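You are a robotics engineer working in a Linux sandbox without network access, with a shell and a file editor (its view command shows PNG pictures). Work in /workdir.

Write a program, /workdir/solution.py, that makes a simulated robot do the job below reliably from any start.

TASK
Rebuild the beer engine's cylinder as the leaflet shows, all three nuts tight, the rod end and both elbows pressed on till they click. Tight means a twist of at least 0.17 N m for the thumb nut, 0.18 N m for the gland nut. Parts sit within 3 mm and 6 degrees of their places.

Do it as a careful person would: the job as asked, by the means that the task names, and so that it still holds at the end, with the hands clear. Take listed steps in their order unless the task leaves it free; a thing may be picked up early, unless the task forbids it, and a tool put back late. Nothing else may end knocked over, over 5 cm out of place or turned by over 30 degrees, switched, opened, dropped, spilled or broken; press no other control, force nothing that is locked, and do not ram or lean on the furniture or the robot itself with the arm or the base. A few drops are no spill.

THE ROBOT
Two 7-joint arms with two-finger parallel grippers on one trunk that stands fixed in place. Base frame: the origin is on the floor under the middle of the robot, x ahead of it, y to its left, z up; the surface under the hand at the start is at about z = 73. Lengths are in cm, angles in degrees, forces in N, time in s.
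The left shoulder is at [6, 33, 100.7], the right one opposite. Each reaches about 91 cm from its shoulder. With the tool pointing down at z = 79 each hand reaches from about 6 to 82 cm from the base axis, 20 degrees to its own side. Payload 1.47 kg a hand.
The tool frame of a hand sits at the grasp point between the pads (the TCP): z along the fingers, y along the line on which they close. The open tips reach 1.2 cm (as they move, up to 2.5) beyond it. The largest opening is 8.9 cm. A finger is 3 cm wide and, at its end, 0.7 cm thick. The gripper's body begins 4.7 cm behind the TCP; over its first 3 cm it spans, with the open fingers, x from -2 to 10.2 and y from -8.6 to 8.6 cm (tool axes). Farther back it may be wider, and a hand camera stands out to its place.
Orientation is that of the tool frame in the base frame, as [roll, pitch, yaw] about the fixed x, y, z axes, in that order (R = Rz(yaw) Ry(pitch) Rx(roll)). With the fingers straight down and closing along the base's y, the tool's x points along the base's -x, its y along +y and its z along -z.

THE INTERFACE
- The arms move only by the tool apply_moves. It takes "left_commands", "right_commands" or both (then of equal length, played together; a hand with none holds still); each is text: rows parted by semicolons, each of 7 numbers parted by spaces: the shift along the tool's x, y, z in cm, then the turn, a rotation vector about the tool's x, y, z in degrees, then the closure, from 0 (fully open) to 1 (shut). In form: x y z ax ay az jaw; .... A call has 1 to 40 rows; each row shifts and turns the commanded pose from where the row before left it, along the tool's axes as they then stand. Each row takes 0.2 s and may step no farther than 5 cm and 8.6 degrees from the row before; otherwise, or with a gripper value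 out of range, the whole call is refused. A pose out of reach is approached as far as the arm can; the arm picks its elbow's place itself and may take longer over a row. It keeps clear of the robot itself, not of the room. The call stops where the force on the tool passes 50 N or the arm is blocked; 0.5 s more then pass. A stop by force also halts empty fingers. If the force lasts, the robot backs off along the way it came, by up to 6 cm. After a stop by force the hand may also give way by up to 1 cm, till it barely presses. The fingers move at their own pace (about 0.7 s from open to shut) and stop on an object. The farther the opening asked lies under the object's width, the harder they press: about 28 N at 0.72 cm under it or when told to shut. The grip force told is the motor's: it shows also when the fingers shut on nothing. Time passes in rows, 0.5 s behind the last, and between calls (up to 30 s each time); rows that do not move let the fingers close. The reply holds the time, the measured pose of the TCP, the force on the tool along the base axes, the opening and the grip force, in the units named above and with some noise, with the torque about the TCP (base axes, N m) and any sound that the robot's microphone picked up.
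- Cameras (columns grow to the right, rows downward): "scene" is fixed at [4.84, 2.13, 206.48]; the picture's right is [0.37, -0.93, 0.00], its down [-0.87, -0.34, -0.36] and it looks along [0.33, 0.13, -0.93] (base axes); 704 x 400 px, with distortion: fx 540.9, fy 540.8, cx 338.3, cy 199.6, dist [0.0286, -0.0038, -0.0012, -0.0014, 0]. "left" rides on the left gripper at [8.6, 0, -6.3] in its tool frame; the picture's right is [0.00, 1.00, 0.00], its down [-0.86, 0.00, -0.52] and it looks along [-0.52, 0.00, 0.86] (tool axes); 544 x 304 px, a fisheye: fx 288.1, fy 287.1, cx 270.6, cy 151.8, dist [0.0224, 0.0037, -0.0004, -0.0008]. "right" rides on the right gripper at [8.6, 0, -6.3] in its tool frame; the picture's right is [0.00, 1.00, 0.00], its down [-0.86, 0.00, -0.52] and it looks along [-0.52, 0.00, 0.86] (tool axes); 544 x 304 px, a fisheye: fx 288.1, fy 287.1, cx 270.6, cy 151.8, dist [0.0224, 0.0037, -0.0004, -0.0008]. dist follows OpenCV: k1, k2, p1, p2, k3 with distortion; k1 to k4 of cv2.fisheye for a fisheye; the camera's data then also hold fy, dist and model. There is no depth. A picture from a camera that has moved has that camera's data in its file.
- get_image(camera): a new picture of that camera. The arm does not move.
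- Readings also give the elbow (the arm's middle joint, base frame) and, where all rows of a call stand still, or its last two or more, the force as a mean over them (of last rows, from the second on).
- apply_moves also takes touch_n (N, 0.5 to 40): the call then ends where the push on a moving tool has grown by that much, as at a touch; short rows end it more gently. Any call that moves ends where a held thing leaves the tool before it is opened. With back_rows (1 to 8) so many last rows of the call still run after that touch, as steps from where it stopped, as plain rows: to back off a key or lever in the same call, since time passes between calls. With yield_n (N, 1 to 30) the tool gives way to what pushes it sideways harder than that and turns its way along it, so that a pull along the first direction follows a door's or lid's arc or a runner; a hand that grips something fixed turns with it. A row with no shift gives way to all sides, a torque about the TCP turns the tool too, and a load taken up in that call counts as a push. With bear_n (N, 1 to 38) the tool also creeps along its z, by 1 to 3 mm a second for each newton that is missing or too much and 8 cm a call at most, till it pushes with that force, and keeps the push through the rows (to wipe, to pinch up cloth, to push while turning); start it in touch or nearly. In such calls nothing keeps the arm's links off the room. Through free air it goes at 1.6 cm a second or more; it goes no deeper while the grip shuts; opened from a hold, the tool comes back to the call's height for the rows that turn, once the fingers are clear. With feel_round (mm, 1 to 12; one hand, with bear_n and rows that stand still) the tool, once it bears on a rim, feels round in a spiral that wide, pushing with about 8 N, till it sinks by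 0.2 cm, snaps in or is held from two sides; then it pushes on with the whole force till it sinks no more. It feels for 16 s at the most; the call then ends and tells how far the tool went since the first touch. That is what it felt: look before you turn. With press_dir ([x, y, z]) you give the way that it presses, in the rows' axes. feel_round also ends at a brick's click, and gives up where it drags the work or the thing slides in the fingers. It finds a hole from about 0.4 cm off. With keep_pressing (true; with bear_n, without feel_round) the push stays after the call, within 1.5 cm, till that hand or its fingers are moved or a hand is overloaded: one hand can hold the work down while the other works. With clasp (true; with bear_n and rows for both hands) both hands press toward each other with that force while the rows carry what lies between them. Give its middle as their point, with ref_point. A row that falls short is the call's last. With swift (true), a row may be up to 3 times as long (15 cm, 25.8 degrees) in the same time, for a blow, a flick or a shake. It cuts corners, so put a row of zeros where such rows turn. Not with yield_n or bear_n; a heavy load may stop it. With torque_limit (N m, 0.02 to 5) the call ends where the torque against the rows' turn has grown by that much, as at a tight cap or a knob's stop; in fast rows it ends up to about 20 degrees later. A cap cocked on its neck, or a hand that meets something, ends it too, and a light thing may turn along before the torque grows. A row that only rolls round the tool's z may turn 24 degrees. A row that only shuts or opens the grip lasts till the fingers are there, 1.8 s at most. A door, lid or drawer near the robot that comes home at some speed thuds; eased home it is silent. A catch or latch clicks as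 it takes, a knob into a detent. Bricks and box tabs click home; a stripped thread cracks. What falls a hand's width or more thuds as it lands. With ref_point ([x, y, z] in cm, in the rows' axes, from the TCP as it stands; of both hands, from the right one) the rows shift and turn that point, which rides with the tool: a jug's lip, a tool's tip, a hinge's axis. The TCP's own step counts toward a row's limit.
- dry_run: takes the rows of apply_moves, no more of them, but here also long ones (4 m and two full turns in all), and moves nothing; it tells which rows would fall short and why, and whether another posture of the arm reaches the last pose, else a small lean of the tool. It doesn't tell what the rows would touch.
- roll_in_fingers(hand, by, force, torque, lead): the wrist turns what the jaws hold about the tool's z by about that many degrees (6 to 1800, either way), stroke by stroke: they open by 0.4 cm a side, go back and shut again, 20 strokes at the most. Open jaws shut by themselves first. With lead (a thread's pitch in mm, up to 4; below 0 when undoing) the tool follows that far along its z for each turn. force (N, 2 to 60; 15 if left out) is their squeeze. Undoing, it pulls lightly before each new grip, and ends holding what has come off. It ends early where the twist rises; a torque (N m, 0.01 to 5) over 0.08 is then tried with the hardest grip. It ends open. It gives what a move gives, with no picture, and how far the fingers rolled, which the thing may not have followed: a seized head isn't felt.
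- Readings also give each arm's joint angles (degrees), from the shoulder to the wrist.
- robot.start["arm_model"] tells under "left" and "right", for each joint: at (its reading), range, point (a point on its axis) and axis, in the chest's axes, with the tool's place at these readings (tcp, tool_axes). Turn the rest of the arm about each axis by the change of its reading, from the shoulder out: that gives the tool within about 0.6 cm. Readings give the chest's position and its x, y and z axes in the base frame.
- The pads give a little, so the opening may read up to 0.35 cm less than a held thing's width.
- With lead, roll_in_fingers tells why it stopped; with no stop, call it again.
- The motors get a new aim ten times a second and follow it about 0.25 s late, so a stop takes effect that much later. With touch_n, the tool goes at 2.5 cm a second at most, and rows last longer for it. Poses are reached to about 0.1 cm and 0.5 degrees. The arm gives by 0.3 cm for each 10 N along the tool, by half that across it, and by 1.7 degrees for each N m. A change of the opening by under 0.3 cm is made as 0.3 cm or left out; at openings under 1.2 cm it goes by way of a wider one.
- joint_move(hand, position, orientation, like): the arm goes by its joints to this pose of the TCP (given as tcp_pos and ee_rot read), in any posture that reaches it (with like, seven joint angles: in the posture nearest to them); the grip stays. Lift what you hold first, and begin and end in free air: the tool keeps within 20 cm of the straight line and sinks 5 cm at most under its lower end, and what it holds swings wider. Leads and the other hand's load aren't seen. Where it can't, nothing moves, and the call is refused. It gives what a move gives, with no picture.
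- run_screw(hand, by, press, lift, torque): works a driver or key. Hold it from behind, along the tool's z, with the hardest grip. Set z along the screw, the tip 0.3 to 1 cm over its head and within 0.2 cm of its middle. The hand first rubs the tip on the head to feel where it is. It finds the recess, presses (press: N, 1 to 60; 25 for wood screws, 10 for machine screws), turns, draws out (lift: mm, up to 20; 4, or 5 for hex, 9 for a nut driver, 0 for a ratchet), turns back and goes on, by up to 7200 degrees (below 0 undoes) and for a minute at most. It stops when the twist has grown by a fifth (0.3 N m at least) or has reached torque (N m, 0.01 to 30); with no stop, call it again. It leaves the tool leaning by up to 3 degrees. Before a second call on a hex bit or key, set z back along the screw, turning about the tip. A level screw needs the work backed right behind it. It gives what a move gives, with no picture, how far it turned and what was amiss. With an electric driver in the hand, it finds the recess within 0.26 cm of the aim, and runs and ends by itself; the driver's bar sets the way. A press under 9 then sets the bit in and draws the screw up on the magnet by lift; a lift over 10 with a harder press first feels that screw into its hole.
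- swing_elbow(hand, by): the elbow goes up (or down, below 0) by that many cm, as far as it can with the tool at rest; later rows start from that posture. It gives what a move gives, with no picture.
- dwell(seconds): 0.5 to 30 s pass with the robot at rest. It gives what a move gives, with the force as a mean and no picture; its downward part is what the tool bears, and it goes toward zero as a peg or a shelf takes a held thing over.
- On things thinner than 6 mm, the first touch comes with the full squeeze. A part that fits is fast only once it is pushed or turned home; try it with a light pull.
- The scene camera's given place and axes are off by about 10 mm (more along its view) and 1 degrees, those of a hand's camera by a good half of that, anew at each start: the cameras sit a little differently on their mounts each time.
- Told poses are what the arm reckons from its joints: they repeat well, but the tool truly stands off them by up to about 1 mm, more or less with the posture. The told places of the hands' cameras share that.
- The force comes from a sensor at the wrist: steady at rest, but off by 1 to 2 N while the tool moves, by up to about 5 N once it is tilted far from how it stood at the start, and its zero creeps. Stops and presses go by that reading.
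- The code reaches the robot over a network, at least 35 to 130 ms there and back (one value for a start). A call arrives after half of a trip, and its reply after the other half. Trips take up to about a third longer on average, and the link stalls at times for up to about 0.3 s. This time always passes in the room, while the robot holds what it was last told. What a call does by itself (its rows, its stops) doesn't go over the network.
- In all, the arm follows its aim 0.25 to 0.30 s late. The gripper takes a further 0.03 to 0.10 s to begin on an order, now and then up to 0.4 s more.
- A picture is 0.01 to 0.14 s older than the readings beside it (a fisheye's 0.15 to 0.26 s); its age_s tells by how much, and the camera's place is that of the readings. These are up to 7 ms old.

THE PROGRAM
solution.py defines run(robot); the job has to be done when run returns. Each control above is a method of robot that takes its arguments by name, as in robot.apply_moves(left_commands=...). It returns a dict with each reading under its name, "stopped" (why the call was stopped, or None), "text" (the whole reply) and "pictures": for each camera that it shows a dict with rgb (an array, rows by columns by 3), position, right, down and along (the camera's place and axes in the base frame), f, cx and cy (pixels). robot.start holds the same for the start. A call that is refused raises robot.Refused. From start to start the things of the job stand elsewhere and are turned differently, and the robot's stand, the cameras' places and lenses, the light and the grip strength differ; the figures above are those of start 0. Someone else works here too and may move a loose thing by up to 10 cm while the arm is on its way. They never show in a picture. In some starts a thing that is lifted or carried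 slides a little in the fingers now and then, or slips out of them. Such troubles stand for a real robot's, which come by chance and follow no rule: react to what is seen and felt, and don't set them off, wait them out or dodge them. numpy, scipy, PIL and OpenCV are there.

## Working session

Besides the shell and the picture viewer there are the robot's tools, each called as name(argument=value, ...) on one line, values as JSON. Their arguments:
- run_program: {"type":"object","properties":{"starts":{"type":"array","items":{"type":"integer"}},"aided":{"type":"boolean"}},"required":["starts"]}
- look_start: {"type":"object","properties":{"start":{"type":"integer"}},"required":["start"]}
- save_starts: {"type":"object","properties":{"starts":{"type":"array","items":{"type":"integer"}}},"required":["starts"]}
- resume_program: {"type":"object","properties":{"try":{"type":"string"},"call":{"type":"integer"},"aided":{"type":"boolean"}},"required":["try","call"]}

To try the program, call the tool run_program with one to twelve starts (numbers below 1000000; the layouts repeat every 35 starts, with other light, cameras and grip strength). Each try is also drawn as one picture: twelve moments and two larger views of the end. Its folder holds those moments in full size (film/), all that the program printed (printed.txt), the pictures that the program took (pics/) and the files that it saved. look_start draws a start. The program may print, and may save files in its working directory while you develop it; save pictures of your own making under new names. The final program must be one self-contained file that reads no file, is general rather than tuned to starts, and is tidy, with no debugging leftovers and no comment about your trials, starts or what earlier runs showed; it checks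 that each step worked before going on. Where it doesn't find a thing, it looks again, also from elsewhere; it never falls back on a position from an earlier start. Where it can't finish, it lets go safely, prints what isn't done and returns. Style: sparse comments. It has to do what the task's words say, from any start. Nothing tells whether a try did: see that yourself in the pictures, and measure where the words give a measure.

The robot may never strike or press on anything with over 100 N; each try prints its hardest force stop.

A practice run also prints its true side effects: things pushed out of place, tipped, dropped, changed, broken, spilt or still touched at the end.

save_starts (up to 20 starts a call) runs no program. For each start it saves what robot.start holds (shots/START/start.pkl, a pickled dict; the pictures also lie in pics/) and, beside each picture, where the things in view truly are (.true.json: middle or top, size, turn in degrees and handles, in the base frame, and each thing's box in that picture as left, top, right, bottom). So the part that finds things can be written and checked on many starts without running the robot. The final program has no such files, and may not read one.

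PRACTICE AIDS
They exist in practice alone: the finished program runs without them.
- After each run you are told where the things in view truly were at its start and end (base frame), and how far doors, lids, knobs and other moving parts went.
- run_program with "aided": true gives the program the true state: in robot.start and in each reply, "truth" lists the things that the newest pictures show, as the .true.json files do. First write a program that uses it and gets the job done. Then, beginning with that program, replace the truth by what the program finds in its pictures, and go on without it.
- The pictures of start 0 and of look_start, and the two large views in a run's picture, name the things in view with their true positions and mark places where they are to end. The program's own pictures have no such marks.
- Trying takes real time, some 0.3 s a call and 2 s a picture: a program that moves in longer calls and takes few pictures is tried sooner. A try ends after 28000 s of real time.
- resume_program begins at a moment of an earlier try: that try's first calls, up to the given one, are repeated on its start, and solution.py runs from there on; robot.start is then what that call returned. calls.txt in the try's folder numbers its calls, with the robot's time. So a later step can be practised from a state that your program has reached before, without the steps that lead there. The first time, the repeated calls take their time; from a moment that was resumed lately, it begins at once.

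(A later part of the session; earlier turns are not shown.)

```bash
cd /workdir; cat src/c_models.py src/d_arm.py
```

```text
# ---------------------------------------------------------------- the things of the job
# The bottom end's frame lies on the bench under the cylinder's axis, with the IN tab toward -x.

BENCH = 73.0
PLATE_TOP, SEAT, TIE_TOP, TIE_APART = 0.6, 3.05, 17.65, 5.0
INLET_X, OUTLET_X = -5.82, -4.6
BARREL_TALL, TOP_THICK, BOSS_TOP, PISTON_TALL = 11.75, 1.3, 4.3, 21.0
STEM, BLOCK_TOP, BLOCK_X = 1.07, 2.2, -19.97


def tube(tall, outer, inner):
    return [Lathe([(0, outer), (tall, outer)], [(0, inner), (tall, inner)])]


def elbow(stem):
    return [Lathe([(0, stem - 0.1), (0.15, stem), (STEM, stem), (STEM + 0.01, 0.89), (3.12, 0.89), (3.29, 0.72)],
                  rims=[(0, stem - 0.1), (STEM + 0.01, 0.89), (3.29, 0.72)]),
            Lathe([(0.8, 0.47), (1.95, 0.47), (2.38, 0.36)], at=shift(z=2.5) @ spin(y=-90), rims=[(2.38, 0.36)])]


BALL = [(2.9 + 0.73 * math.sin(t), 0.73 * math.cos(t)) for t in (-0.9, -0.45, 0, 0.45, 0.9, 1.35)]
BOTTOM_END = [Box((-8.65, -7.9, 0), (6.3, 7.9, 0.55)), Box((-3.75, -6.27, 0.55), (3.75, 6.27, SEAT)),
              Box((-7.4, -1.6, 0.55), (-3.75, 1.6, SEAT)), Mouth(INLET_X, 0, SEAT, 0.66), Mouth(0, 0, SEAT, 0.52),
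              *[Lathe([(SEAT, 0.28), (TIE_TOP, 0.28)], at=shift(y=y)) for y in (-TIE_APART, TIE_APART)]]
BLOCK = [Box((-2.25, -8, 0), (2.25, 8, BLOCK_TOP)), Mouth(0, 0, BLOCK_TOP, 0.65),
         Mouth(0, 6, BLOCK_TOP, 0.5), Mouth(0, -6, BLOCK_TOP, 0.5)]
LEAFLET = [Box((0, -21.15, 0), (0.05, 21.15, 30))]
LEAFLET_LEAN = 28.4
SHAPES = {
    "barrel seal": tube(0.7, 2.94, 2.45),
    "inlet valve": [Lathe([(0, 0.42), (1.35, 0.42), (1.36, 0.95), (1.55, 1.15), (1.65, 1.12), (1.66, 0.71),
                           (2.75, 0.71), (2.86, 0.6)], rims=[(0, 0.42), (1.55, 1.15), (2.8, 0.68)])],
    "barrel": [Lathe([(0, 2.42), (0.6, 2.42), (0.61, 2.69), (11.08, 2.69), (11.09, 2.42), (BARREL_TALL, 2.42)],
                     [(0, 2.17), (BARREL_TALL, 2.17)],
                     rims=[(0, 2.42), (11.08, 2.69), (BARREL_TALL, 2.42), (BARREL_TALL, 2.17)])],
    "piston": [Lathe([(0, 2.02), (2.65, 2.02), (2.66, 0.5), (20.82, 0.5), (PISTON_TALL, 0.33)])],
    "piston flap": tube(0.8, 1.69, 0.57),
    "top end": [Box((-3.1, -6.3, 0), (3.1, 6.3, TOP_THICK)), Box((-6, -1.5, 0), (-3.1, 1.5, TOP_THICK)),
                Mouth(OUTLET_X, 0, TOP_THICK, 0.5), Mouth(0, TIE_APART, TOP_THICK, 0.35),
                Mouth(0, -TIE_APART, TOP_THICK, 0.35), Mouth(0, 0, BOSS_TOP, 0.97),
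                Lathe([(TOP_THICK, 1.28), (BOSS_TOP, 1.28)])],
    "thumb nut": [Lathe([(0, 0.87), (0.4, 0.87), (0.41, 1.23), (1.63, 1.23), (1.78, 1.12)], [(0, 0.32), (1.78, 0.32)],
                        rims=[(0, 0.87), (0.41, 1.23), (1.72, 1.17), (1.78, 0.32)])],
    "rod seal": tube(1.0, 0.88, 0.58),
    "gland nut": [Lathe([(0, 1.68), (1.85, 1.68), (1.98, 1.6)], [(0, 1.3), (1.5, 1.3), (1.51, 0.57), (1.98, 0.57)],
                        rims=[(0, 1.68), (1.92, 1.64), (1.98, 0.57)])],
    "rod end": [Lathe([(0, 0.94), (1.55, 0.94), (1.9, 0.44)] + BALL, [(0, 0.58), (1.2, 0.55), (1.21, -1)],
                      rims=[(0, 0.94), (1.55, 0.94), (0, 0.6)])],
    "inlet elbow": elbow(0.6),
    "outlet elbow": elbow(0.44),
}


def skin(solids, gap=0.6):
    """Balls (x, y, z, radius) that stand for the solids in checks of clearance."""
    balls = []
    for s in solids:
        if isinstance(s, Box):
            ticks = [np.linspace(a, b, max(2, round((b - a) / gap / 1.3) + 1)) for a, b in zip(s.low, s.high)]
            P = np.stack(np.meshgrid(*ticks), -1).reshape(-1, 3)
            P = P[((P == s.low) | (P == s.high)).any(1)]
            balls.append(np.c_[P, np.zeros(len(P))])
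        elif isinstance(s, Lathe):
            z0, z1 = s.outline[[0, -1], 0]
            heights = np.r_[np.linspace(z0, z1, int((z1 - z0) / gap) + 2), s.outline[1:-1, 0]]
            for z in np.unique(heights.round(2)):
                r = np.interp(z, *s.outline.T)
                if r < 0.52 and z0 + r < z < z1 - r:
                    P = np.array([[0, 0, z, r]])
                else:
                    a = np.linspace(0, 2 * np.pi, max(6, int(6.3 * r / gap)), endpoint=False)
                    P = np.stack([r * np.cos(a), r * np.sin(a), z + 0 * a, 0 * a], 1)
                balls.append(np.c_[carry(s.at, P[:, :3]), P[:, 3]])
    return np.vstack(balls)


class Thing:
    def __init__(self, name, solids=None, pose=None, gap=0.6):
        self.name, self.pose = name, pose
        self.solids = SHAPES[name] if solids is None else solids
        self.skin = skin(self.solids, gap)
        self.middle = (self.skin[:, :3].min(0) + self.skin[:, :3].max(0)) / 2
        spots = np.random.default_rng(0).uniform(self.skin[:, :3].min(0), self.skin[:, :3].max(0), (6000, 3))
        self.core = spots[depth_in(self.solids, spots) < -0.1][:80]
        self.round = name not in ("top end", "inlet elbow", "outlet elbow")
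        self.loose = solids is None

    def balls(self, pose=None):
        return np.c_[carry(self.pose if pose is None else pose, self.skin[:, :3]), self.skin[:, 3]]

    def variants(self, pose, step=15):
        """The poses that look the same as this one."""
        return [pose @ spin(z=yaw) for yaw in range(0, 360, step if self.round else 360)]

    @property
    def centre(self):
        return carry(self.pose, self.middle)


# ---------------------------------------------------------------- the hand's own shape

FINGER_EDGES = [Wire(np.multiply(a, (1, side, 1)), np.multiply(b, (1, side, 1))) for side in (1, -1) for a, b in (
    ((-1.457, 4.44, -0.58), (-1.457, 4.44, 0.82)), ((-1.1, 4.44, 1.08), (1.0, 4.44, 1.08)),
    ((1.345, 4.72, 1.219), (1.345, 5.06, 1.219)), ((1.45, 5.222, 0.12), (1.45, 5.222, 1.02)))]


def slab(P, low, high):
    d = np.maximum(np.array(low) - P, P - np.array(high))
    return np.linalg.norm(np.maximum(d, 0), axis=-1) + np.minimum(d.max(-1), 0)


def rod_depth(P, a, b, radius):
    ab = b - a
    t = np.clip(((P - a) * ab).sum(-1, keepdims=True) / (ab * ab).sum(-1, keepdims=True), 0, 1)
    return np.linalg.norm(P - a - t * ab, axis=-1) - radius


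def finger_depth(P, opening):
    P = np.stack([P[..., 0], abs(P[..., 1]), P[..., 2]], -1)
    tip, half = tip_reach(opening), opening / 2
    return np.minimum(slab(P, (-1.6, half, tip - 1.4), (1.6, half + 0.7, tip)),
                      slab(P, (-1.6, half, tip - 4), (1.6, half + 1.3, tip - 1.2)))


def body_depth(P, opening):
    """Distance of points in the tool's axes from all of the hand behind the finger pads."""
    x, y, z = P[..., 0], abs(P[..., 1]), P[..., 2]
    P = np.stack([x, y, z], -1)
    tip, half = tip_reach(opening), opening / 2
    knuckle = 5.2 + 0.385 * opening
    links = np.maximum(slab(P, (-1.5, min(half + 0.2, 1.4), -8.5), (1.5, knuckle, tip - 3.8)),
                       0.62 * (y - half - 1.8) + 0.78 * (z - tip + 3.8))
    thick = np.interp(z, (-15, -4.7), (3.75, 2.3))
    body = slab(np.stack([abs(x) - thick, y, z], -1), (-9, -9, -15.5), (0, 5.1, -4.6))
    wrist = np.maximum(np.hypot(x, y) - np.interp(z, (-19, -15), (4.6, 4.0)), np.maximum(z + 15, -29 - z))
    camera = rod_depth(P, np.array([8.7, 0, -7.3]), np.array([9.3, 0, -8.2]), 1.9)
    bracket = rod_depth(P, np.array([3.0, 0, -12.2]), np.array([9, 0, -8.5]), 0.8)
    return np.min([links, body, wrist, camera, bracket, slab(P, (-5.7, -1, -11.7), (0, 1.7, -8))], axis=0)


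def hand_corners(opening):
    """Balls at the hand's outermost places, behind the finger pads."""
    balls = [(8.7, 0, -7.3, 1.9), (9.3, 0, -8.2, 1.9), (0, 0, -19, 4.6), (0, 0, -24.7, 4.8)]
    for y in (-1, 1):
        balls += [(-2.3, 5.1 * y, -4.6, 0), (2.3, 5.1 * y, -4.6, 0), (-5.7, 1.7 * y, -8, 0),
                  (0, (4.4 + 0.385 * opening) * y, -5, 0.9)]
    return np.array(balls)


# ---------------------------------------------------------------- arms

def lean_and_yaw(T):
    """A tool's orientation as a lean away from straight down (rotation vector) after a yaw."""
    lean = swing(-UP, T[:3, 2])
    return turn_of(lean), heading(lean.T @ T[:3, 1]) - 90


def tool_pose(p, yaw, lean=(0, 0, 0)):
    return frame(p, turn(lean) @ turn((0, 0, yaw)) @ DOWN)


def glide(A, B, laps=0, step=4.0, degrees=8.0):
    """Poses from A (left out) to B; laps adds whole turns of yaw to the short way round."""
    (lean_a, yaw_a), (lean_b, yaw_b) = lean_and_yaw(A), lean_and_yaw(B)
    sweep = wrap(yaw_b - yaw_a) + 360 * laps
    arc = math.hypot(sweep, norm(lean_b - lean_a)) + 0.3 * min(abs(sweep), norm(lean_b - lean_a))
    n = max(1, math.ceil(norm(B[:3, 3] - A[:3, 3]) / step), math.ceil(arc / degrees))
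    return [tool_pose(A[:3, 3] + t * (B[:3, 3] - A[:3, 3]), yaw_a + t * sweep, lean_a + t * (lean_b - lean_a))
            for t in np.arange(1, n + 1) / n]


class Chain:
    """Kinematics of one arm, for many postures at once."""

    def __init__(self, model, chest):
        self.zero = np.array(model["at"], float)
        self.range = np.array(model["range"], float)
        self.points = carry(chest, model["point"])
        self.axes = unit(np.array(model["axis"], float) @ chest[:3, :3].T)
        u, _, v = np.linalg.svd(np.array(model["tool_axes"], float).T)
        self.tool = chest @ frame(model["tcp"], u @ v)
        self.cross = np.array([np.cross(np.eye(3), a) for a in self.axes])
        self.shoulder = self.points[0]

    def forward(self, q):
        a = np.radians(q - self.zero)[..., None, None]
        turns = np.eye(3) + np.sin(a) * self.cross + (1 - np.cos(a)) * (self.cross @ self.cross)
        R, t = np.tile(np.eye(3), (len(q), 1, 1)), np.zeros((len(q), 3))
        points, axes = [], []
        for i in range(7):
            points.append(R @ self.points[i] + t)
            axes.append(R @ self.axes[i])
            R = R @ turns[:, i]
            t = points[-1] - R @ self.points[i]
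        T = np.tile(np.eye(4), (len(q), 1, 1))
        T[:, :3, :3], T[:, :3, 3] = R @ self.tool[:3, :3], R @ self.tool[:3, 3] + t
        return T, np.stack(points, 1), np.stack(axes, 1)

    def solve(self, goals, rounds=30):
        """Elbow-up postures for the goals, and how far they fall short. The last joint is not limited."""
        goals = np.array(goals).reshape(-1, 4, 4)
        wrist = goals[:, :3, 3] - 24.7 * goals[:, :3, 2] - self.shoulder
        q = np.tile([0.0, 10.0, 0.0, 100.0, 0.0, 70.0, 0.0], (len(goals), 1))
        sense = self.axes[0][2]
        straight = self.forward(q[:1])[0][0, :3, 3] - self.shoulder
        q[:, 0] = sense * wrap(np.degrees(np.arctan2(wrist[:, 1], wrist[:, 0])) - heading(straight))
        moving = [0, 1, 3, 4, 5]
        for _ in range(rounds):
            T, points, axes = self.forward(q)
            z = T[:, :3, 2]
            miss = np.c_[(goals[:, :3, 3] - T[:, :3, 3]) / 25, goals[:, :3, 2] - z]
            J = np.concatenate([np.cross(axes, T[:, None, :3, 3] - points) / 25, np.cross(axes, z[:, None])], 2)
            J = J[:, moving]
            d = np.degrees(np.linalg.solve(J @ J.transpose(0, 2, 1) + 2e-3 * np.eye(5), J @ miss[..., None]))[..., 0]
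            q[:, moving] += d / np.maximum(1, abs(d).max(1, keepdims=True) / 20)
            q = np.clip(q, np.maximum(self.range[:, 0], [-170, -110, 0, 22, -120, -80, 0]), self.range[:, 1])
            if abs(d).max() < 0.05:
                break
        T, _, axes = self.forward(q)
        x, want = T[:, :3, 0], goals[:, :3, 0]
        q[:, 6] = np.degrees(np.arctan2((np.cross(x, want) * axes[:, 6]).sum(1), (x * want).sum(1)))
        short = np.linalg.norm(goals[:, :3, 3] - T[:, :3, 3], axis=1)
        return q, short + 25 * np.linalg.norm(goals[:, :3, 2] - T[:, :3, 2], axis=1)

    def ease(self, q, short):
        """At least 1 where postures are well inside what the arm can do, below 0 where they are not."""
        room = np.minimum(q - self.range[:, 0], self.range[:, 1] - q)
        return np.min([1 - short / 0.15 + 9 * (short < 0.05), (q[:, 3] - 30) / 14, (q[:, 5] - 6) / 14,
                       (room[:, 6] - 8) / 20, (room[:, [0, 1, 3, 5]].min(1) - 10) / 15,
                       (115 - abs(q[:, 4])) / 20], axis=0)
```

```bash
cd /workdir; cat src/e_hand.py
```

```text
class Hand:
    """One arm with its gripper and camera."""

    def __init__(self, cell, name, model, chest):
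        self.cell, self.name = cell, name
        self.side = 1 if name == "left" else -1
        self.chain = Chain(model, chest)
        self.asked = WIDEST
        self.mount = np.zeros(6)
        self.base = None
        self.held, self.grip = None, None
        self.aim = self.pose

    def reading(self, what):
        return np.array(self.cell.reply[f"{self.name}_{what}"], float)

    @property
    def pose(self):
        return frame(self.reading("tcp_pos"),
                     Rotation.from_euler("xyz", self.reading("ee_rot"), degrees=True).as_matrix())

    @property
    def opening(self):
        return float(self.reading("opening"))

    @property
    def force(self):
        return self.reading("wrist_force")

    @property
    def other(self):
        return next(h for h in self.cell.hands if h is not self)

    def shoot(self):
        picture = self.cell.call("get_image", camera=self.name)["pictures"][self.name]
        return Shot(picture, self.mount, self.pose, self.opening)

    # ---- moving

    def row(self, D=np.eye(4), opening=None):
        opening = self.asked if opening is None else opening
        return [*D[:3, 3], *turn_of(D[:3, :3]), float(np.clip(1 - opening / WIDEST, 0, 1))]

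    def play(self, rows, **how):
        """Plays rows and keeps an estimate of the commanded pose, which is steadier than the readings."""
        for i in range(0, len(rows), 40):
            text = "; ".join(" ".join(f"{v:.4f}" for v in row) for row in rows[i:i + 40])
            reply = self.cell.call("apply_moves", **{f"{self.name}_commands": text}, **how)
            for row in rows[i:i + 40]:
                self.aim = self.aim @ frame(row[:3], turn(row[3:6]))
            ended = reply["stopped"] or "out of reach" in reply["text"]
            miss = inv(self.aim) @ self.pose
            share = 1 if ended or "bear_n" in how or norm(miss[:3, 3]) > 0.25 else 0.35
            self.aim = self.aim @ frame(share * miss[:3, 3], turn(share * turn_of(miss[:3, :3])))
            if ended:
                break
        return reply

    def rows(self, poses, start, opening=None):
        """Rows through the poses. The robot rounds shifts to 0.01 cm, so the rest is carried along."""
        rows = []
        for T in poses:
            D = inv(start) @ T
            D[:3, 3] = D[:3, 3].round(2)
            rows.append(self.row(D, opening))
            start = start @ D
        return rows

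    def follow(self, poses, still=0, **how):
        return self.play(self.rows(poses, self.aim) + [self.row()] * still, **how)

    def go(self, goal, step=2.0, still=1, **how):
        return self.follow(glide(self.aim, goal, step=step), still, **how)

    def slide(self, by, step=0.5, still=0, **how):
        """Shifts the commanded pose along a straight line given in the base frame."""
        return self.go(frame(by) @ self.aim, step, still, **how)

    def jaws(self, opening):
        self.asked = float(np.clip(opening, 0, WIDEST))
        return self.play([self.row()])

    def off(self, goal):
        D = inv(self.pose) @ goal
        return norm(D[:3, 3]), norm(turn_of(D[:3, :3]))

    def settle(self, goal, within=0.06):
        for _ in range(3):
            self.go(goal)
            shifted, turned = self.off(goal)
            if shifted < within and turned < 0.6:
                break

    # ---- planning

    def clearance(self, poses, opening, balls, postures=None, load=None, fingers=True):
        """For each pose, how far hand, arm and load (balls in the tool's axes) keep from the balls and the floor."""
        poses = np.array(poses).reshape(-1, 4, 4)
        corners = hand_corners(opening)
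        room = ((poses[:, 2, :3] @ corners[:, :3].T + poses[:, 2, 3:]) - corners[:, 3]).min(1) - self.cell.floor
        for i, T in enumerate(poses):
            P = carry(inv(T), balls[:, :3])
            near = (P[:, 0] ** 2 + P[:, 1] ** 2 < 200) & (P[:, 2] < 6) & (P[:, 2] > -32)
            if near.any():
                d = body_depth(P[near], opening)
                if fingers:
                    d = np.minimum(d, finger_depth(P[near], opening))
                room[i] = min(room[i], (d - balls[near, 3]).min())
            if load is not None:
                near = ((P > load[:, :3].min(0) - 3) & (P < load[:, :3].max(0) + 3)).all(1)
                if near.any():
                    d = cdist(P[near], load[:, :3]) - balls[near, 3:] - load[:, 3]
                    room[i] = min(room[i], d.min() - 0.15)
        tall = balls[balls[:, 2] > BENCH + 8][::2]
        if postures is not None:
            _, points, axes = self.chain.forward(postures)
            for a, b, radius in self.links(poses, points, axes):
                room = np.minimum(room, np.minimum(a[:, 2], b[:, 2]) - radius - BENCH)
                if len(tall):
                    d = rod_depth(tall[None, :, :3], a[:, None], b[:, None], radius) - tall[:, 3]
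                    room = np.minimum(room, d.min(1))
        return np.minimum(room, 3.0)

    @staticmethod
    def links(poses, points, axes):
        wrist, elbow = points[:, 5], points[:, 3]
        return [(carry_all(poses, (0, 0, -24.7)), wrist, 4.8),
                (wrist - 3 * axes[:, 5], wrist + 3 * axes[:, 5], 5.5),
                (wrist, wrist + 0.3 * (elbow - wrist), 7.0),
                (wrist + 0.3 * (elbow - wrist), elbow, 8.5)]

    def bulk(self):
        """Balls round this hand and forearm, for the other hand to keep clear of."""
        T, points, axes = self.chain.forward(self.reading("joint angles")[None])
        balls = [(*carry(T[0], p), 7.5) for p in ((0, 0, -3), (5, 0, -8), (0, 0, -12), (0, 0, -20))]
        for a, b, radius in self.links(T, points, axes):
            balls += [(*(a[0] + t * (b[0] - a[0])), radius) for t in (0, 0.33, 0.67, 1)]
        return np.array(balls)

    def obstacles(self, skip=()):
        return np.vstack([self.cell.balls(list(skip) + [self.held]), self.other.bulk()])

    def load(self):
        if self.held is None:
            return None
        balls = self.held.balls(self.grip)
        return balls[::1 + len(balls) // 250]

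    def passable(self, path, balls, margin):
        poses = [self.aim] + path
        q, short = self.chain.solve(poses)
        roll = np.unwrap(q[:, 6], period=360)
        now = self.reading("joint angles")[6]
        roll += 360 * round((now - roll[0]) / 360)
        roll += (now - roll[0]) * np.linspace(1, 0, len(roll))
        if (abs(roll) > max(168, abs(now) + 1)).any() or (short[1:] > max(0.25, short[0])).any():
            return False
        if (abs(np.diff(q[:, 4])) > 45).any():
            return False
        dense = [T for A, B in zip(poses, poses[1:]) for T in glide(A, B, step=2.1)]
        tips = np.array([T[2, 3] + T[2, 2] * tip_reach(self.opening) - 1.6 * abs(T[2, 0]) for T in dense])
        load = self.load()
        if load is not None:
            tips = np.minimum(tips, [carry(T, load[:, :3])[:, 2].min() for T in dense])
        if (tips - self.cell.floor < min(margin, tips[0] - self.cell.floor, tips[-1] - self.cell.floor) - 0.1).any():
            return False
        if self.clearance(poses[1:], self.opening, balls[:0], q[1:]).min() < margin:
            return False
        for part in (slice(2, None, 4), slice(None)):
            if len(dense[part]) and self.clearance(dense[part], self.opening, balls, load=load).min() < margin:
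                return False
        tall = balls[balls[:, 2] > BENCH + 8]
        return self.clearance(poses[1:], self.opening, tall, q[1:]).min() >= margin

    def routes(self, goal):
        """Chains of way points to the goal, the plainest first."""
        start = self.aim
        yield []

        def raised(T, z, pull=0.0):
            p = T[:3, 3].copy()
            p[2] = max(p[2], z)
            p[:2] += pull * unit(self.chain.shoulder[:2] - p[:2])
            return frame(p, T[:3, :3])

        low = min(start[2, 3], goal[2, 3])
        heights = [z for z in BENCH + np.array([9, 14, 20, 26, 32, 38, 44, 50]) if z > low]
        for z in heights:
            yield [raised(start, z), raised(goal, z)]
        for pull in (8, 16, -8):
            for z in heights[:-1]:
                yield [raised(start, z), raised(goal, z, pull), raised(goal, z)]
                yield [raised(start, z), raised(start, z, pull), raised(goal, z, pull), raised(goal, z)]
                yield [raised(start, z - 6), raised(start, z, pull), raised(goal, z, pull), raised(goal, z - 6)]
        chance = np.random.default_rng(0)
        for _ in range(150):
            ways = []
            for T in (start, goal):
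                z = T[2, 3] + chance.uniform(0, 14)
                lean, yaw = lean_and_yaw(T)
                p = raised(T, z + chance.uniform(0, 14), chance.uniform(-6, 18))[:3, 3]
                p[:2] += chance.normal(0, 6, 2)
                ways.append([raised(T, z), tool_pose(p, yaw + chance.normal(0, 20), lean * chance.uniform(0, 1.1))])
            yield ways[0] + ways[1][::-1]

    def plan(self, goal, skip=(), margin=1.6):
        balls = self.obstacles(skip)
        ends = [self.pose, goal]
        tight = self.clearance(ends, self.opening, balls, self.chain.solve(ends)[0], self.load())
        margin = min(margin, tight.min() - 0.08)
        for ways in self.routes(goal):
            stops = [self.aim] + ways + [goal]
            widest = int(np.argmax([apart(A, B) for A, B in zip(stops, stops[1:])]))
            for laps in (0, 1, -1):
                path = [T for i, (A, B) in enumerate(zip(stops, stops[1:]))
                        if not np.allclose(A, B) or i == widest for T in glide(A, B, laps * (i == widest))]
                if self.passable(path, balls, margin):
                    return path
        return None

    def travel(self, goal, skip=()):
        """Goes to the goal along a way that keeps clear of everything known."""
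        for _ in range(3):
            path = self.plan(goal, skip)
            if path is None:
                break
            reply = self.follow(path, still=2)
            shifted, turned = self.off(goal)
            if reply["stopped"]:
                raise Trouble(f"the {self.name} hand was stopped on its way: {reply['stopped']}")
            if shifted < 0.6 and turned < 2:
                return
        raise Trouble(f"the {self.name} hand finds no way to {goal[:3, 3].round()}")

    def park(self):
        shoulder = self.chain.shoulder
        p = shoulder + (24, 10 * self.side, 0)
        p[2] = BENCH + 37
        if norm(self.pose[:3, 3] - p) > 3:
            self.travel(tool_pose(p, 110 * self.side))

    def viewpoints(self, target, ranges, yaws, pitches, aim=0.0):
        """Poses that show the target, aim degrees from the picture's middle toward the fingers; with their room."""
        ray = turn((0, -31.1 - aim, 0)) @ UP
        keys = [(d, yaw, pitch) for d in ranges for yaw in yaws for pitch in pitches]
        poses = []
        for d, yaw, pitch in keys:
            R = (tool_pose((0, 0, 0), yaw) @ spin(y=pitch))[:3, :3]
            poses.append(frame(target - R @ (CAMERA + d * ray), R))
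        q, short = self.chain.solve(poses)
        ease = self.chain.ease(q, short)
        good = np.flatnonzero(ease > 0.3)
        if not len(good):
            return []
        room = self.clearance([poses[i] for i in good], self.opening, self.obstacles(), q[good], self.load())
        return [(keys[i], poses[i], min(ease[i], 1)) for i, r in zip(good, room) if r > 1.8
                and poses[i][2, 3] - 3.2 > self.cell.floor + 1]
```

```bash
cd /workdir; cat src/f_find.py
```

```text
# ---------------------------------------------------------------- finding things

def tones(shot):
    """Red over green, blue over green and brightness, as logarithms and relative to the bench."""
    if not hasattr(shot, "tones"):
        L = np.log(shot.smooth + 12)
        u, v, g = L[..., 0] - L[..., 1], L[..., 2] - L[..., 1], L[..., 1]
        bench = (u < 0.04) & (u > -0.3) & (v < -0.17) & (v > -0.55) & (g > 3.8)
        if bench.sum() < 500:
            bench = np.ones_like(bench)
        for _ in range(2):
            middle = [np.median(a[bench]) for a in (u, v, g)]
            bench = (abs(u - middle[0]) < 0.08) & (abs(v - middle[1]) < 0.12) & (g > 3.8) | (bench & (bench.sum() < 500))
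        shot.tones = np.dstack([u - middle[0], v - middle[1], g - middle[2]]).astype(np.float32)
    return shot.tones


def glassy(shot):
    """The picture with its faint bluish tinges brought out."""
    u, v, g = np.moveaxis(tones(shot), -1, 0)
    image = np.dstack([500 * v, 300 * (v - u), 220 * g])
    return np.maximum(image + 100 - cv2.GaussianBlur(image, (0, 0), 8), 0)


def ramp(x, low, high):
    return np.clip((x - low) / (high - low), 0, 1)


def foreign(t):
    """Near 1 where the tones are not the bench's, lit or shaded."""
    u, v, g = np.moveaxis(t, -1, 0)
    shade = ramp(-g, 0.1, 1.0)
    return np.max([ramp(u - 0.1 * shade, 0.05, 0.13), ramp(v - 0.1 * shade, 0.09, 0.2), ramp(-v, 0.2, 0.35)], axis=0)


def tint(t, colour):
    """Near 1 where the tones are those of the colour."""
    u, v, g = np.moveaxis(t, -1, 0)
    plain = ramp(u + v, 0.08, 0.2) * ramp(-abs(u - 0.1), -0.2, -0.12) * ramp(-v, -0.45, -0.33)
    return {
        "purple": lambda: ramp(u, 0.08, 0.25) * ramp(v, 0.22, 0.42),
        "blue": lambda: ramp(v - u, 0.2, 0.6) * ramp(-u, -0.08, 0.03),
        "red": lambda: ramp(u, 0.2, 0.55) * ramp(v + 0.18 * u, -0.08, 0.04) * ramp(-v, -0.35, -0.2),
        "orange": lambda: ramp(u, 0.12, 0.3) * ramp(-v - 0.1 * u, -0.02, 0.08) * ramp(u + v, -0.1, 0.05),
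        "yellow": lambda: ramp(-v, 0.1, 0.35) * ramp(-v - u, -0.05, 0.1),
        "brass": lambda: np.maximum(tint(t, "yellow"), 0.8 * tint(t, "white")),
        "white": lambda: plain * ramp(g, -0.45, -0.05),
        "black": lambda: plain * ramp(-g, 0, 0.4),
        "steel": lambda: plain,
        "glass": lambda: ramp(v - u, 0, 0.1) * ramp(-v, -0.35, -0.2) * ramp(-g, -0.15, 0.05),
        "bench": lambda: ramp(-u, -0.1, -0.05) * ramp(-abs(v), -0.2, -0.1) * ramp(g, -1.6, -1.2),
    }[colour]()


LOOKS = {
    "top end": ("white", 1.3), "piston": ("white", 2.2), "inlet elbow": ("blue", 0.9), "outlet elbow": ("red", 0.9),
    "rod seal": ("purple", 0.8), "piston flap": ("orange", 0.7), "barrel seal": ("black", 0.5),
    "thumb nut": ("black", 1.3), "gland nut": ("brass", 1.8), "inlet valve": ("yellow", 1.7),
    "rod end": ("steel", 0.9), "barrel": ("glass", 4),
}


class Plan:
    """A level grid of places, in the axes of the given frame."""

    def __init__(self, origin, xs, ys, cell):
        self.origin, self.cell = origin, cell
        X, Y = np.meshgrid(np.arange(*xs, cell), np.arange(*ys, cell), indexing="ij")
        self.P = carry(origin, np.stack([X, Y, 0 * X], -1))

    def view(self, shot, image, height):
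        uv = shot.pixel(self.P + height * UP)
        return sample(image, uv), shot.sees(uv).astype(np.float32)

    def blend(self, shots, colour, height, farthest=70):
        """How much of the colour the shots agree on at that height, and where they see anything."""
        total, weights = 0, 0
        for s in shots:
            values, seen = self.view(s, colour(tones(s)) if callable(colour) else tint(tones(s), colour), height)
            far = np.linalg.norm(self.P - s.place()[:3, 3], axis=-1)
            weight = seen * (far < farthest) * (30 / np.maximum(far, 25)) ** 3
            total, weights = total + values * weight, weights + weight
        return (total / (weights + 1e-6)).astype(np.float32), (weights > 0).astype(np.float32)

    def patch(self, reach):
        ticks = np.arange(-int(reach / self.cell), int(reach / self.cell) + 1) * self.cell
        return np.meshgrid(ticks, ticks, indexing="ij")


def mean_under(values, seen, mask):
    mask = (mask / mask.sum()).astype(np.float32)
    cover = cv2.filter2D(seen, -1, mask, borderType=cv2.BORDER_CONSTANT)
    return cv2.filter2D(values * seen, -1, mask, borderType=cv2.BORDER_CONSTANT) / np.maximum(cover, 1e-3), cover


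def peaks(score, count, spacing):
    score, found = score.copy(), []
    for _ in range(count):
        i, j = np.unravel_index(score.argmax(), score.shape)
        found.append((float(score[i, j]), i, j))
        score[max(i - spacing, 0):i + spacing + 1, max(j - spacing, 0):j + spacing + 1] = -9
    return found


def level_fit(shots, solids, pose, spread=(2, 2, 0.05, 5), reaches=(5, 4, 3, 2, 2, 1.5), **how):
    """Fits place and yaw of a body that keeps its tilt."""
    def posed(x):
        return nudged(pose, np.r_[x[:3], 0, 0, x[3]])

    sights = [Sight(s, solids, lambda x, back=inv(s.place()): back @ posed(x), **how) for s in shots]
    fit = Fit(sights, np.zeros(4), spread, reaches)
    fit.pose = posed(fit.x)
    return fit


def spot_bottom_end(shots):
    """Rough pose of the bottom end: its plate and the wooden block before it stand out from the bench."""
    plan = Plan(shift(z=BENCH), (10, 110), (-90, 90), 0.6)
    views = [plan.view(s, foreign(tones(s)), 1.5) for s in shots]
    seen = sum(w for _, w in views)
    values = sum(v * w for v, w in views) / np.maximum(seen, 1)
    seen = np.minimum(seen, 1)
    X, Y = plan.patch(28)
    guesses = []
    for yaw in range(-90, 91, 6):
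        x, y, _ = np.moveaxis(carry(spin(z=-yaw), np.stack([X, Y, 0 * X], -1)), -1, 0)
        plate = np.maximum(abs(x + 1.2) - 7.5, abs(y) - 7.9)
        block = np.maximum(abs(x + 20) - 2.25, abs(y) - 8)
        terms = [(1, plate < -0.6), (-1, (plate > 1.2) & (plate < 3.5)), (0.6, block < -0.4), (-0.6, (block > 1) & (block < 3))]
        score = 0
        for weight, mask in terms:
            mean, cover = mean_under(values, seen, mask)
            score = score + weight * (0.5 + (mean - 0.5) * ramp(cover, 0.1, 0.6))
        top, i, j = peaks(score, 1, 1)[0]
        guesses.append((top, frame(plan.P[i, j]) @ spin(z=yaw)))
    guesses.sort(key=lambda g: -g[0])
    fits = [level_fit([s], BOTTOM_END, pose, (2, 2, 0.5, 5), (9, 8, 7, 6, 5, 4, 3, 2, 2, 1.5))
            for _, pose in guesses[:3] for s in shots]
    return max(fits, key=lambda f: f.share * min(f.count, 300))


def spot_leaflet(shots, base):
    """The leaflet is the wide white sheet that stands behind the bottom end."""
    plan = Plan(base, (0, 55), (-60, 50), 0.6)
    values, seen = plan.blend(shots, "white", 0.3, 90)
    X, Y = plan.patch(30)
    guesses = []
    for yaw in range(-30, 31, 3):
        x, y, _ = np.moveaxis(carry(spin(z=-yaw), np.stack([X, Y, 0 * X], -1)), -1, 0)
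        sheet = (x > 0.3) & (x < 3) & (abs(y) < 21)
        before = (x > -3) & (x < -0.6) & (abs(y) < 21)
        beside = (abs(x) < 2.5) & (abs(y) > 23.5) & (abs(y) < 28)
        white, cover = mean_under(values, seen, sheet)
        score = white * cover - mean_under(values, seen, before)[0] - 0.5 * mean_under(values, seen, beside)[0]
        top, i, j = peaks(score, 1, 1)[0]
        guesses.append((top, frame(plan.P[i, j], base[:3, :3]) @ spin(z=yaw) @ spin(y=LEAFLET_LEAN)))
    return level_fit(shots, LEAFLET, max(guesses, key=lambda g: g[0])[1], (2, 2, 0.05, 3), (14, 10, 8, 6, 4, 3, 2))


def rests(thing):
    """The ways in which a part can lie on the bench."""
    if thing.name.endswith("elbow"):
        turns = [spin(y=90) @ spin(z=side * 102) for side in (1, -1)]
    elif thing.name == "rod end":
        turns = [spin(y=97)]
    else:
        turns = [np.eye(4)]
    poses = []
    for T in turns:
        balls, middle = thing.balls(T), carry(T, thing.middle)
        T = shift(-middle[0], -middle[1], -(balls[:, 2] - balls[:, 3]).min()) @ T
        poses += [spin(z=yaw) @ T for yaw in range(0, 360, 360 if thing.round and abs(T[2, 2]) > 0.9 else 15)]
    return poses


def free_fit(shots, thing, pose, spread=(0.3, 0.1, 3, 10), reaches=(4, 3, 2, 2, 1.5), screens=()):
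    """Fits a part's pose; spread is that of its place, height, tilt and heading."""
    middle = carry(pose, thing.middle)

    def posed(x):
        return frame(middle + x[:3], turn(x[3:])) @ frame(-middle) @ pose

    sights = [Sight(s, thing.solids, lambda x, back=inv(s.place()): back @ posed(x), screens, thing.name == "barrel")
              for s in shots]
    for s in sights if thing.name == "barrel" else ():
        s.image = glassy(s.shot)
    place, height, tilt, head = spread
    upright = thing.round and abs(pose[2, 2]) > 0.9
    fit = Fit(sights, np.zeros(6), (place, place, height, tilt, tilt, 0 if upright else head), reaches)
    fit.pose = posed(fit.x)
    return fit


def best_views(shots, P, count):
    """The nearest shots that show the points."""
    shots = [s for s in shots if s.sees(s.pixel(P)).mean() > 0.85]
    return sorted(shots, key=lambda s: norm(s.place()[:3, 3] - P.mean(0)))[:count]


def colour_match(shots, thing, pose):
    P = carry(pose, thing.core)
    shares = []
    for s in shots:
        uv = s.pixel(P)
        uv = uv[s.sees(uv)]
        if len(uv):
            shares.append(tint(sample(tones(s), uv[:, None]), LOOKS[thing.name][0]).mean())
    return float(np.mean(shares)) if shares else 0.0


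def judged_fit(shots, thing, pose, spread, **how):
    fit = free_fit(shots, thing, pose, spread, **how)
    fit.merit = fit.share * math.sqrt(0.1 + colour_match(shots, thing, fit.pose))
    return fit


def tumbled_fit(shots, thing, pose):
    """Tries a small part in every attitude near its place, for one that leans on something or has fallen over."""
    chance = np.random.default_rng(1)
    maps = [np.maximum(tint(tones(s), LOOKS[thing.name][0]), 0.6 * s.blind).astype(np.float32) for s in shots]
    middle = thing.core.mean(0)
    skin = thing.skin[::1 + len(thing.skin) // 70, :3] - middle
    R = Rotation.random(1500, random_state=1).as_matrix()
    p = carry(pose, middle) + chance.normal(0, 0.15, (1500, 3))
    for spread in (14, 9, 5, 0):
        P = p[:, None] + 0.94 * skin @ R.transpose(0, 2, 1)
        score = np.mean([sample(m, s.pixel(P)).mean(1) for s, m in zip(shots, maps)], 0)
        order = np.argsort(0.2 * np.maximum(BENCH - P[..., 2].min(1), 0) - score)
        keep = []
        for k in order[:400]:
            axes = [2] if thing.round else [0, 2]
            if len(keep) < 30 and all(abs(R[k][:, axes] - R[n][:, axes]).max() > 0.3 for n in keep):
                keep.append(k)
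        best = [frame(p[k], R[k]) @ frame(-middle) for k in keep[:6]]
        wobble = chance.normal(0, 1, (len(keep), 30, 6)) * spread * (np.arange(30) > 0)[:, None]
        R = Rotation.from_rotvec(wobble[..., :3].reshape(-1, 3), degrees=True).as_matrix() @ np.repeat(R[keep], 30, 0)
        p = np.repeat(p[keep], 30, 0) + 0.015 * wobble[..., 3:].reshape(-1, 3)
    return max((judged_fit(shots, thing, T, (0.3, 0.3, 12, 12)) for T in best), key=lambda f: f.merit)


def glass_map(shots, plan):
    """High where the barrel stands: it tinges what lies behind it blue, and its upper rim most of all."""
    def ridges(t):
        blue = np.ascontiguousarray(t[..., 1])
        return ramp(cv2.morphologyEx(blue, cv2.MORPH_TOPHAT, np.ones((11, 11), np.uint8)), 0.015, 0.08)

    r = np.hypot(*plan.patch(4.5))
    terms = [(2, ridges, 11.3, (r > 2.1) & (r < 2.65), (r > 2.9) & (r < 3.6))]
    terms += [(1, lambda t: tint(t, "glass"), height, r < 2.4, (r > 3.3) & (r < 4.4)) for height in (1.5, 6)]
    score = 0
    for weight, response, height, inside, around in terms:
        values, seen = plan.blend(shots, response, height)
        mean, cover = mean_under(values, seen, inside)
        score = score + weight * (mean - mean_under(values, seen, around)[0]) * (cover > 0.6)
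    return score / 3


def overlap(thing, pose, others):
    """How much of the part would lie inside the others."""
    P = carry(pose, thing.core)
    inside = np.zeros(len(P), bool)
    for other in others:
        if other.pose is not None and norm(other.centre - P.mean(0)) < 22:
            inside |= depth_in(other.solids, carry(inv(other.pose), P)) < 0.25
    return inside.mean()


def sighting(shots, plan, allowed, thing, others):
    """The best fit of a part anywhere on the plan: first by its colour and outline, then by its edges."""
    colour, height = LOOKS[thing.name]
    poses, scores = rests(thing), []
    if colour == "glass":
        scores.append(glass_map(shots, plan) * allowed)
    else:
        values, seen = plan.blend(shots, colour, height)
        X, Y = plan.patch(9 if thing.name == "top end" else 4.5)
        for T in poses:
            depth = depth_in(thing.solids, carry(inv(T), np.stack([X, Y, 0 * X + height - 0.15], -1)))
            inside, cover = mean_under(values, seen, depth < 0)
            around, _ = mean_under(values, seen, (depth > 0.35) & (depth < 1.0))
            scores.append((inside - around) * (cover > 0.6) * allowed)
    scores, fits, spots = np.array(scores), [], []
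    small = thing.skin[:, 2].max() < 4
    spread = (0.4, 0.25, 7, 12) if small else (0.5, 0.03, 0.3, 6)
    for top, i, j in peaks(scores.max(0), 25, int(1.5 / plan.cell)):
        if top < 0.06 or len(spots) > 4 or (spots and top < 0.55 * spots[0]):
            break
        i0, j0 = max(i - 3, 0), max(j - 3, 0)
        near = scores[:, i0:i + 4, j0:j + 4]
        for rank, k in enumerate(np.argsort(-near.max((1, 2)))[:4]):
            di, dj = np.unravel_index(near[k].argmax(), near[k].shape)
            pose = frame(plan.P[i0 + di, j0 + dj], plan.origin[:3, :3]) @ poses[k]
            views = best_views(shots, carry(pose, thing.core) * (1, 1, 0) + (BENCH + height) * UP, 5)
            if not views or overlap(thing, pose, others) > 0.45:
                break
            fit = judged_fit(views, thing, pose, spread, reaches=(5, 4, 3, 2, 2, 1.5))
            if overlap(thing, fit.pose, others) < 0.45:
                fits.append((fit, views))
                spots += [top] * (rank == 0)
        if fits and max(f.share for f, _ in fits) > 0.72:
            break
    if not fits:
        return None
    fit, views = max(fits, key=lambda f: f[0].merit)
    if small and fit.share < 0.62:
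        other = tumbled_fit(views, thing, fit.pose)
        return other if other.merit > fit.merit + 0.04 else fit
    return fit


def bench_top(shots, plan):
    """Which places of the plan lie on the bench."""
    values, seen = plan.blend(shots, "bench", 0, 90)
    green = cv2.morphologyEx((values > 0.6).astype(np.uint8), cv2.MORPH_OPEN, np.ones((15, 15), np.uint8))
    _, labels, stats, _ = cv2.connectedComponentsWithStats(green)
    hull = cv2.convexHull(cv2.findNonZero((labels == 1 + stats[1:, cv2.CC_STAT_AREA].argmax()).astype(np.uint8)))
    return cv2.fillConvexPoly(np.zeros_like(green), hull, 1)
```

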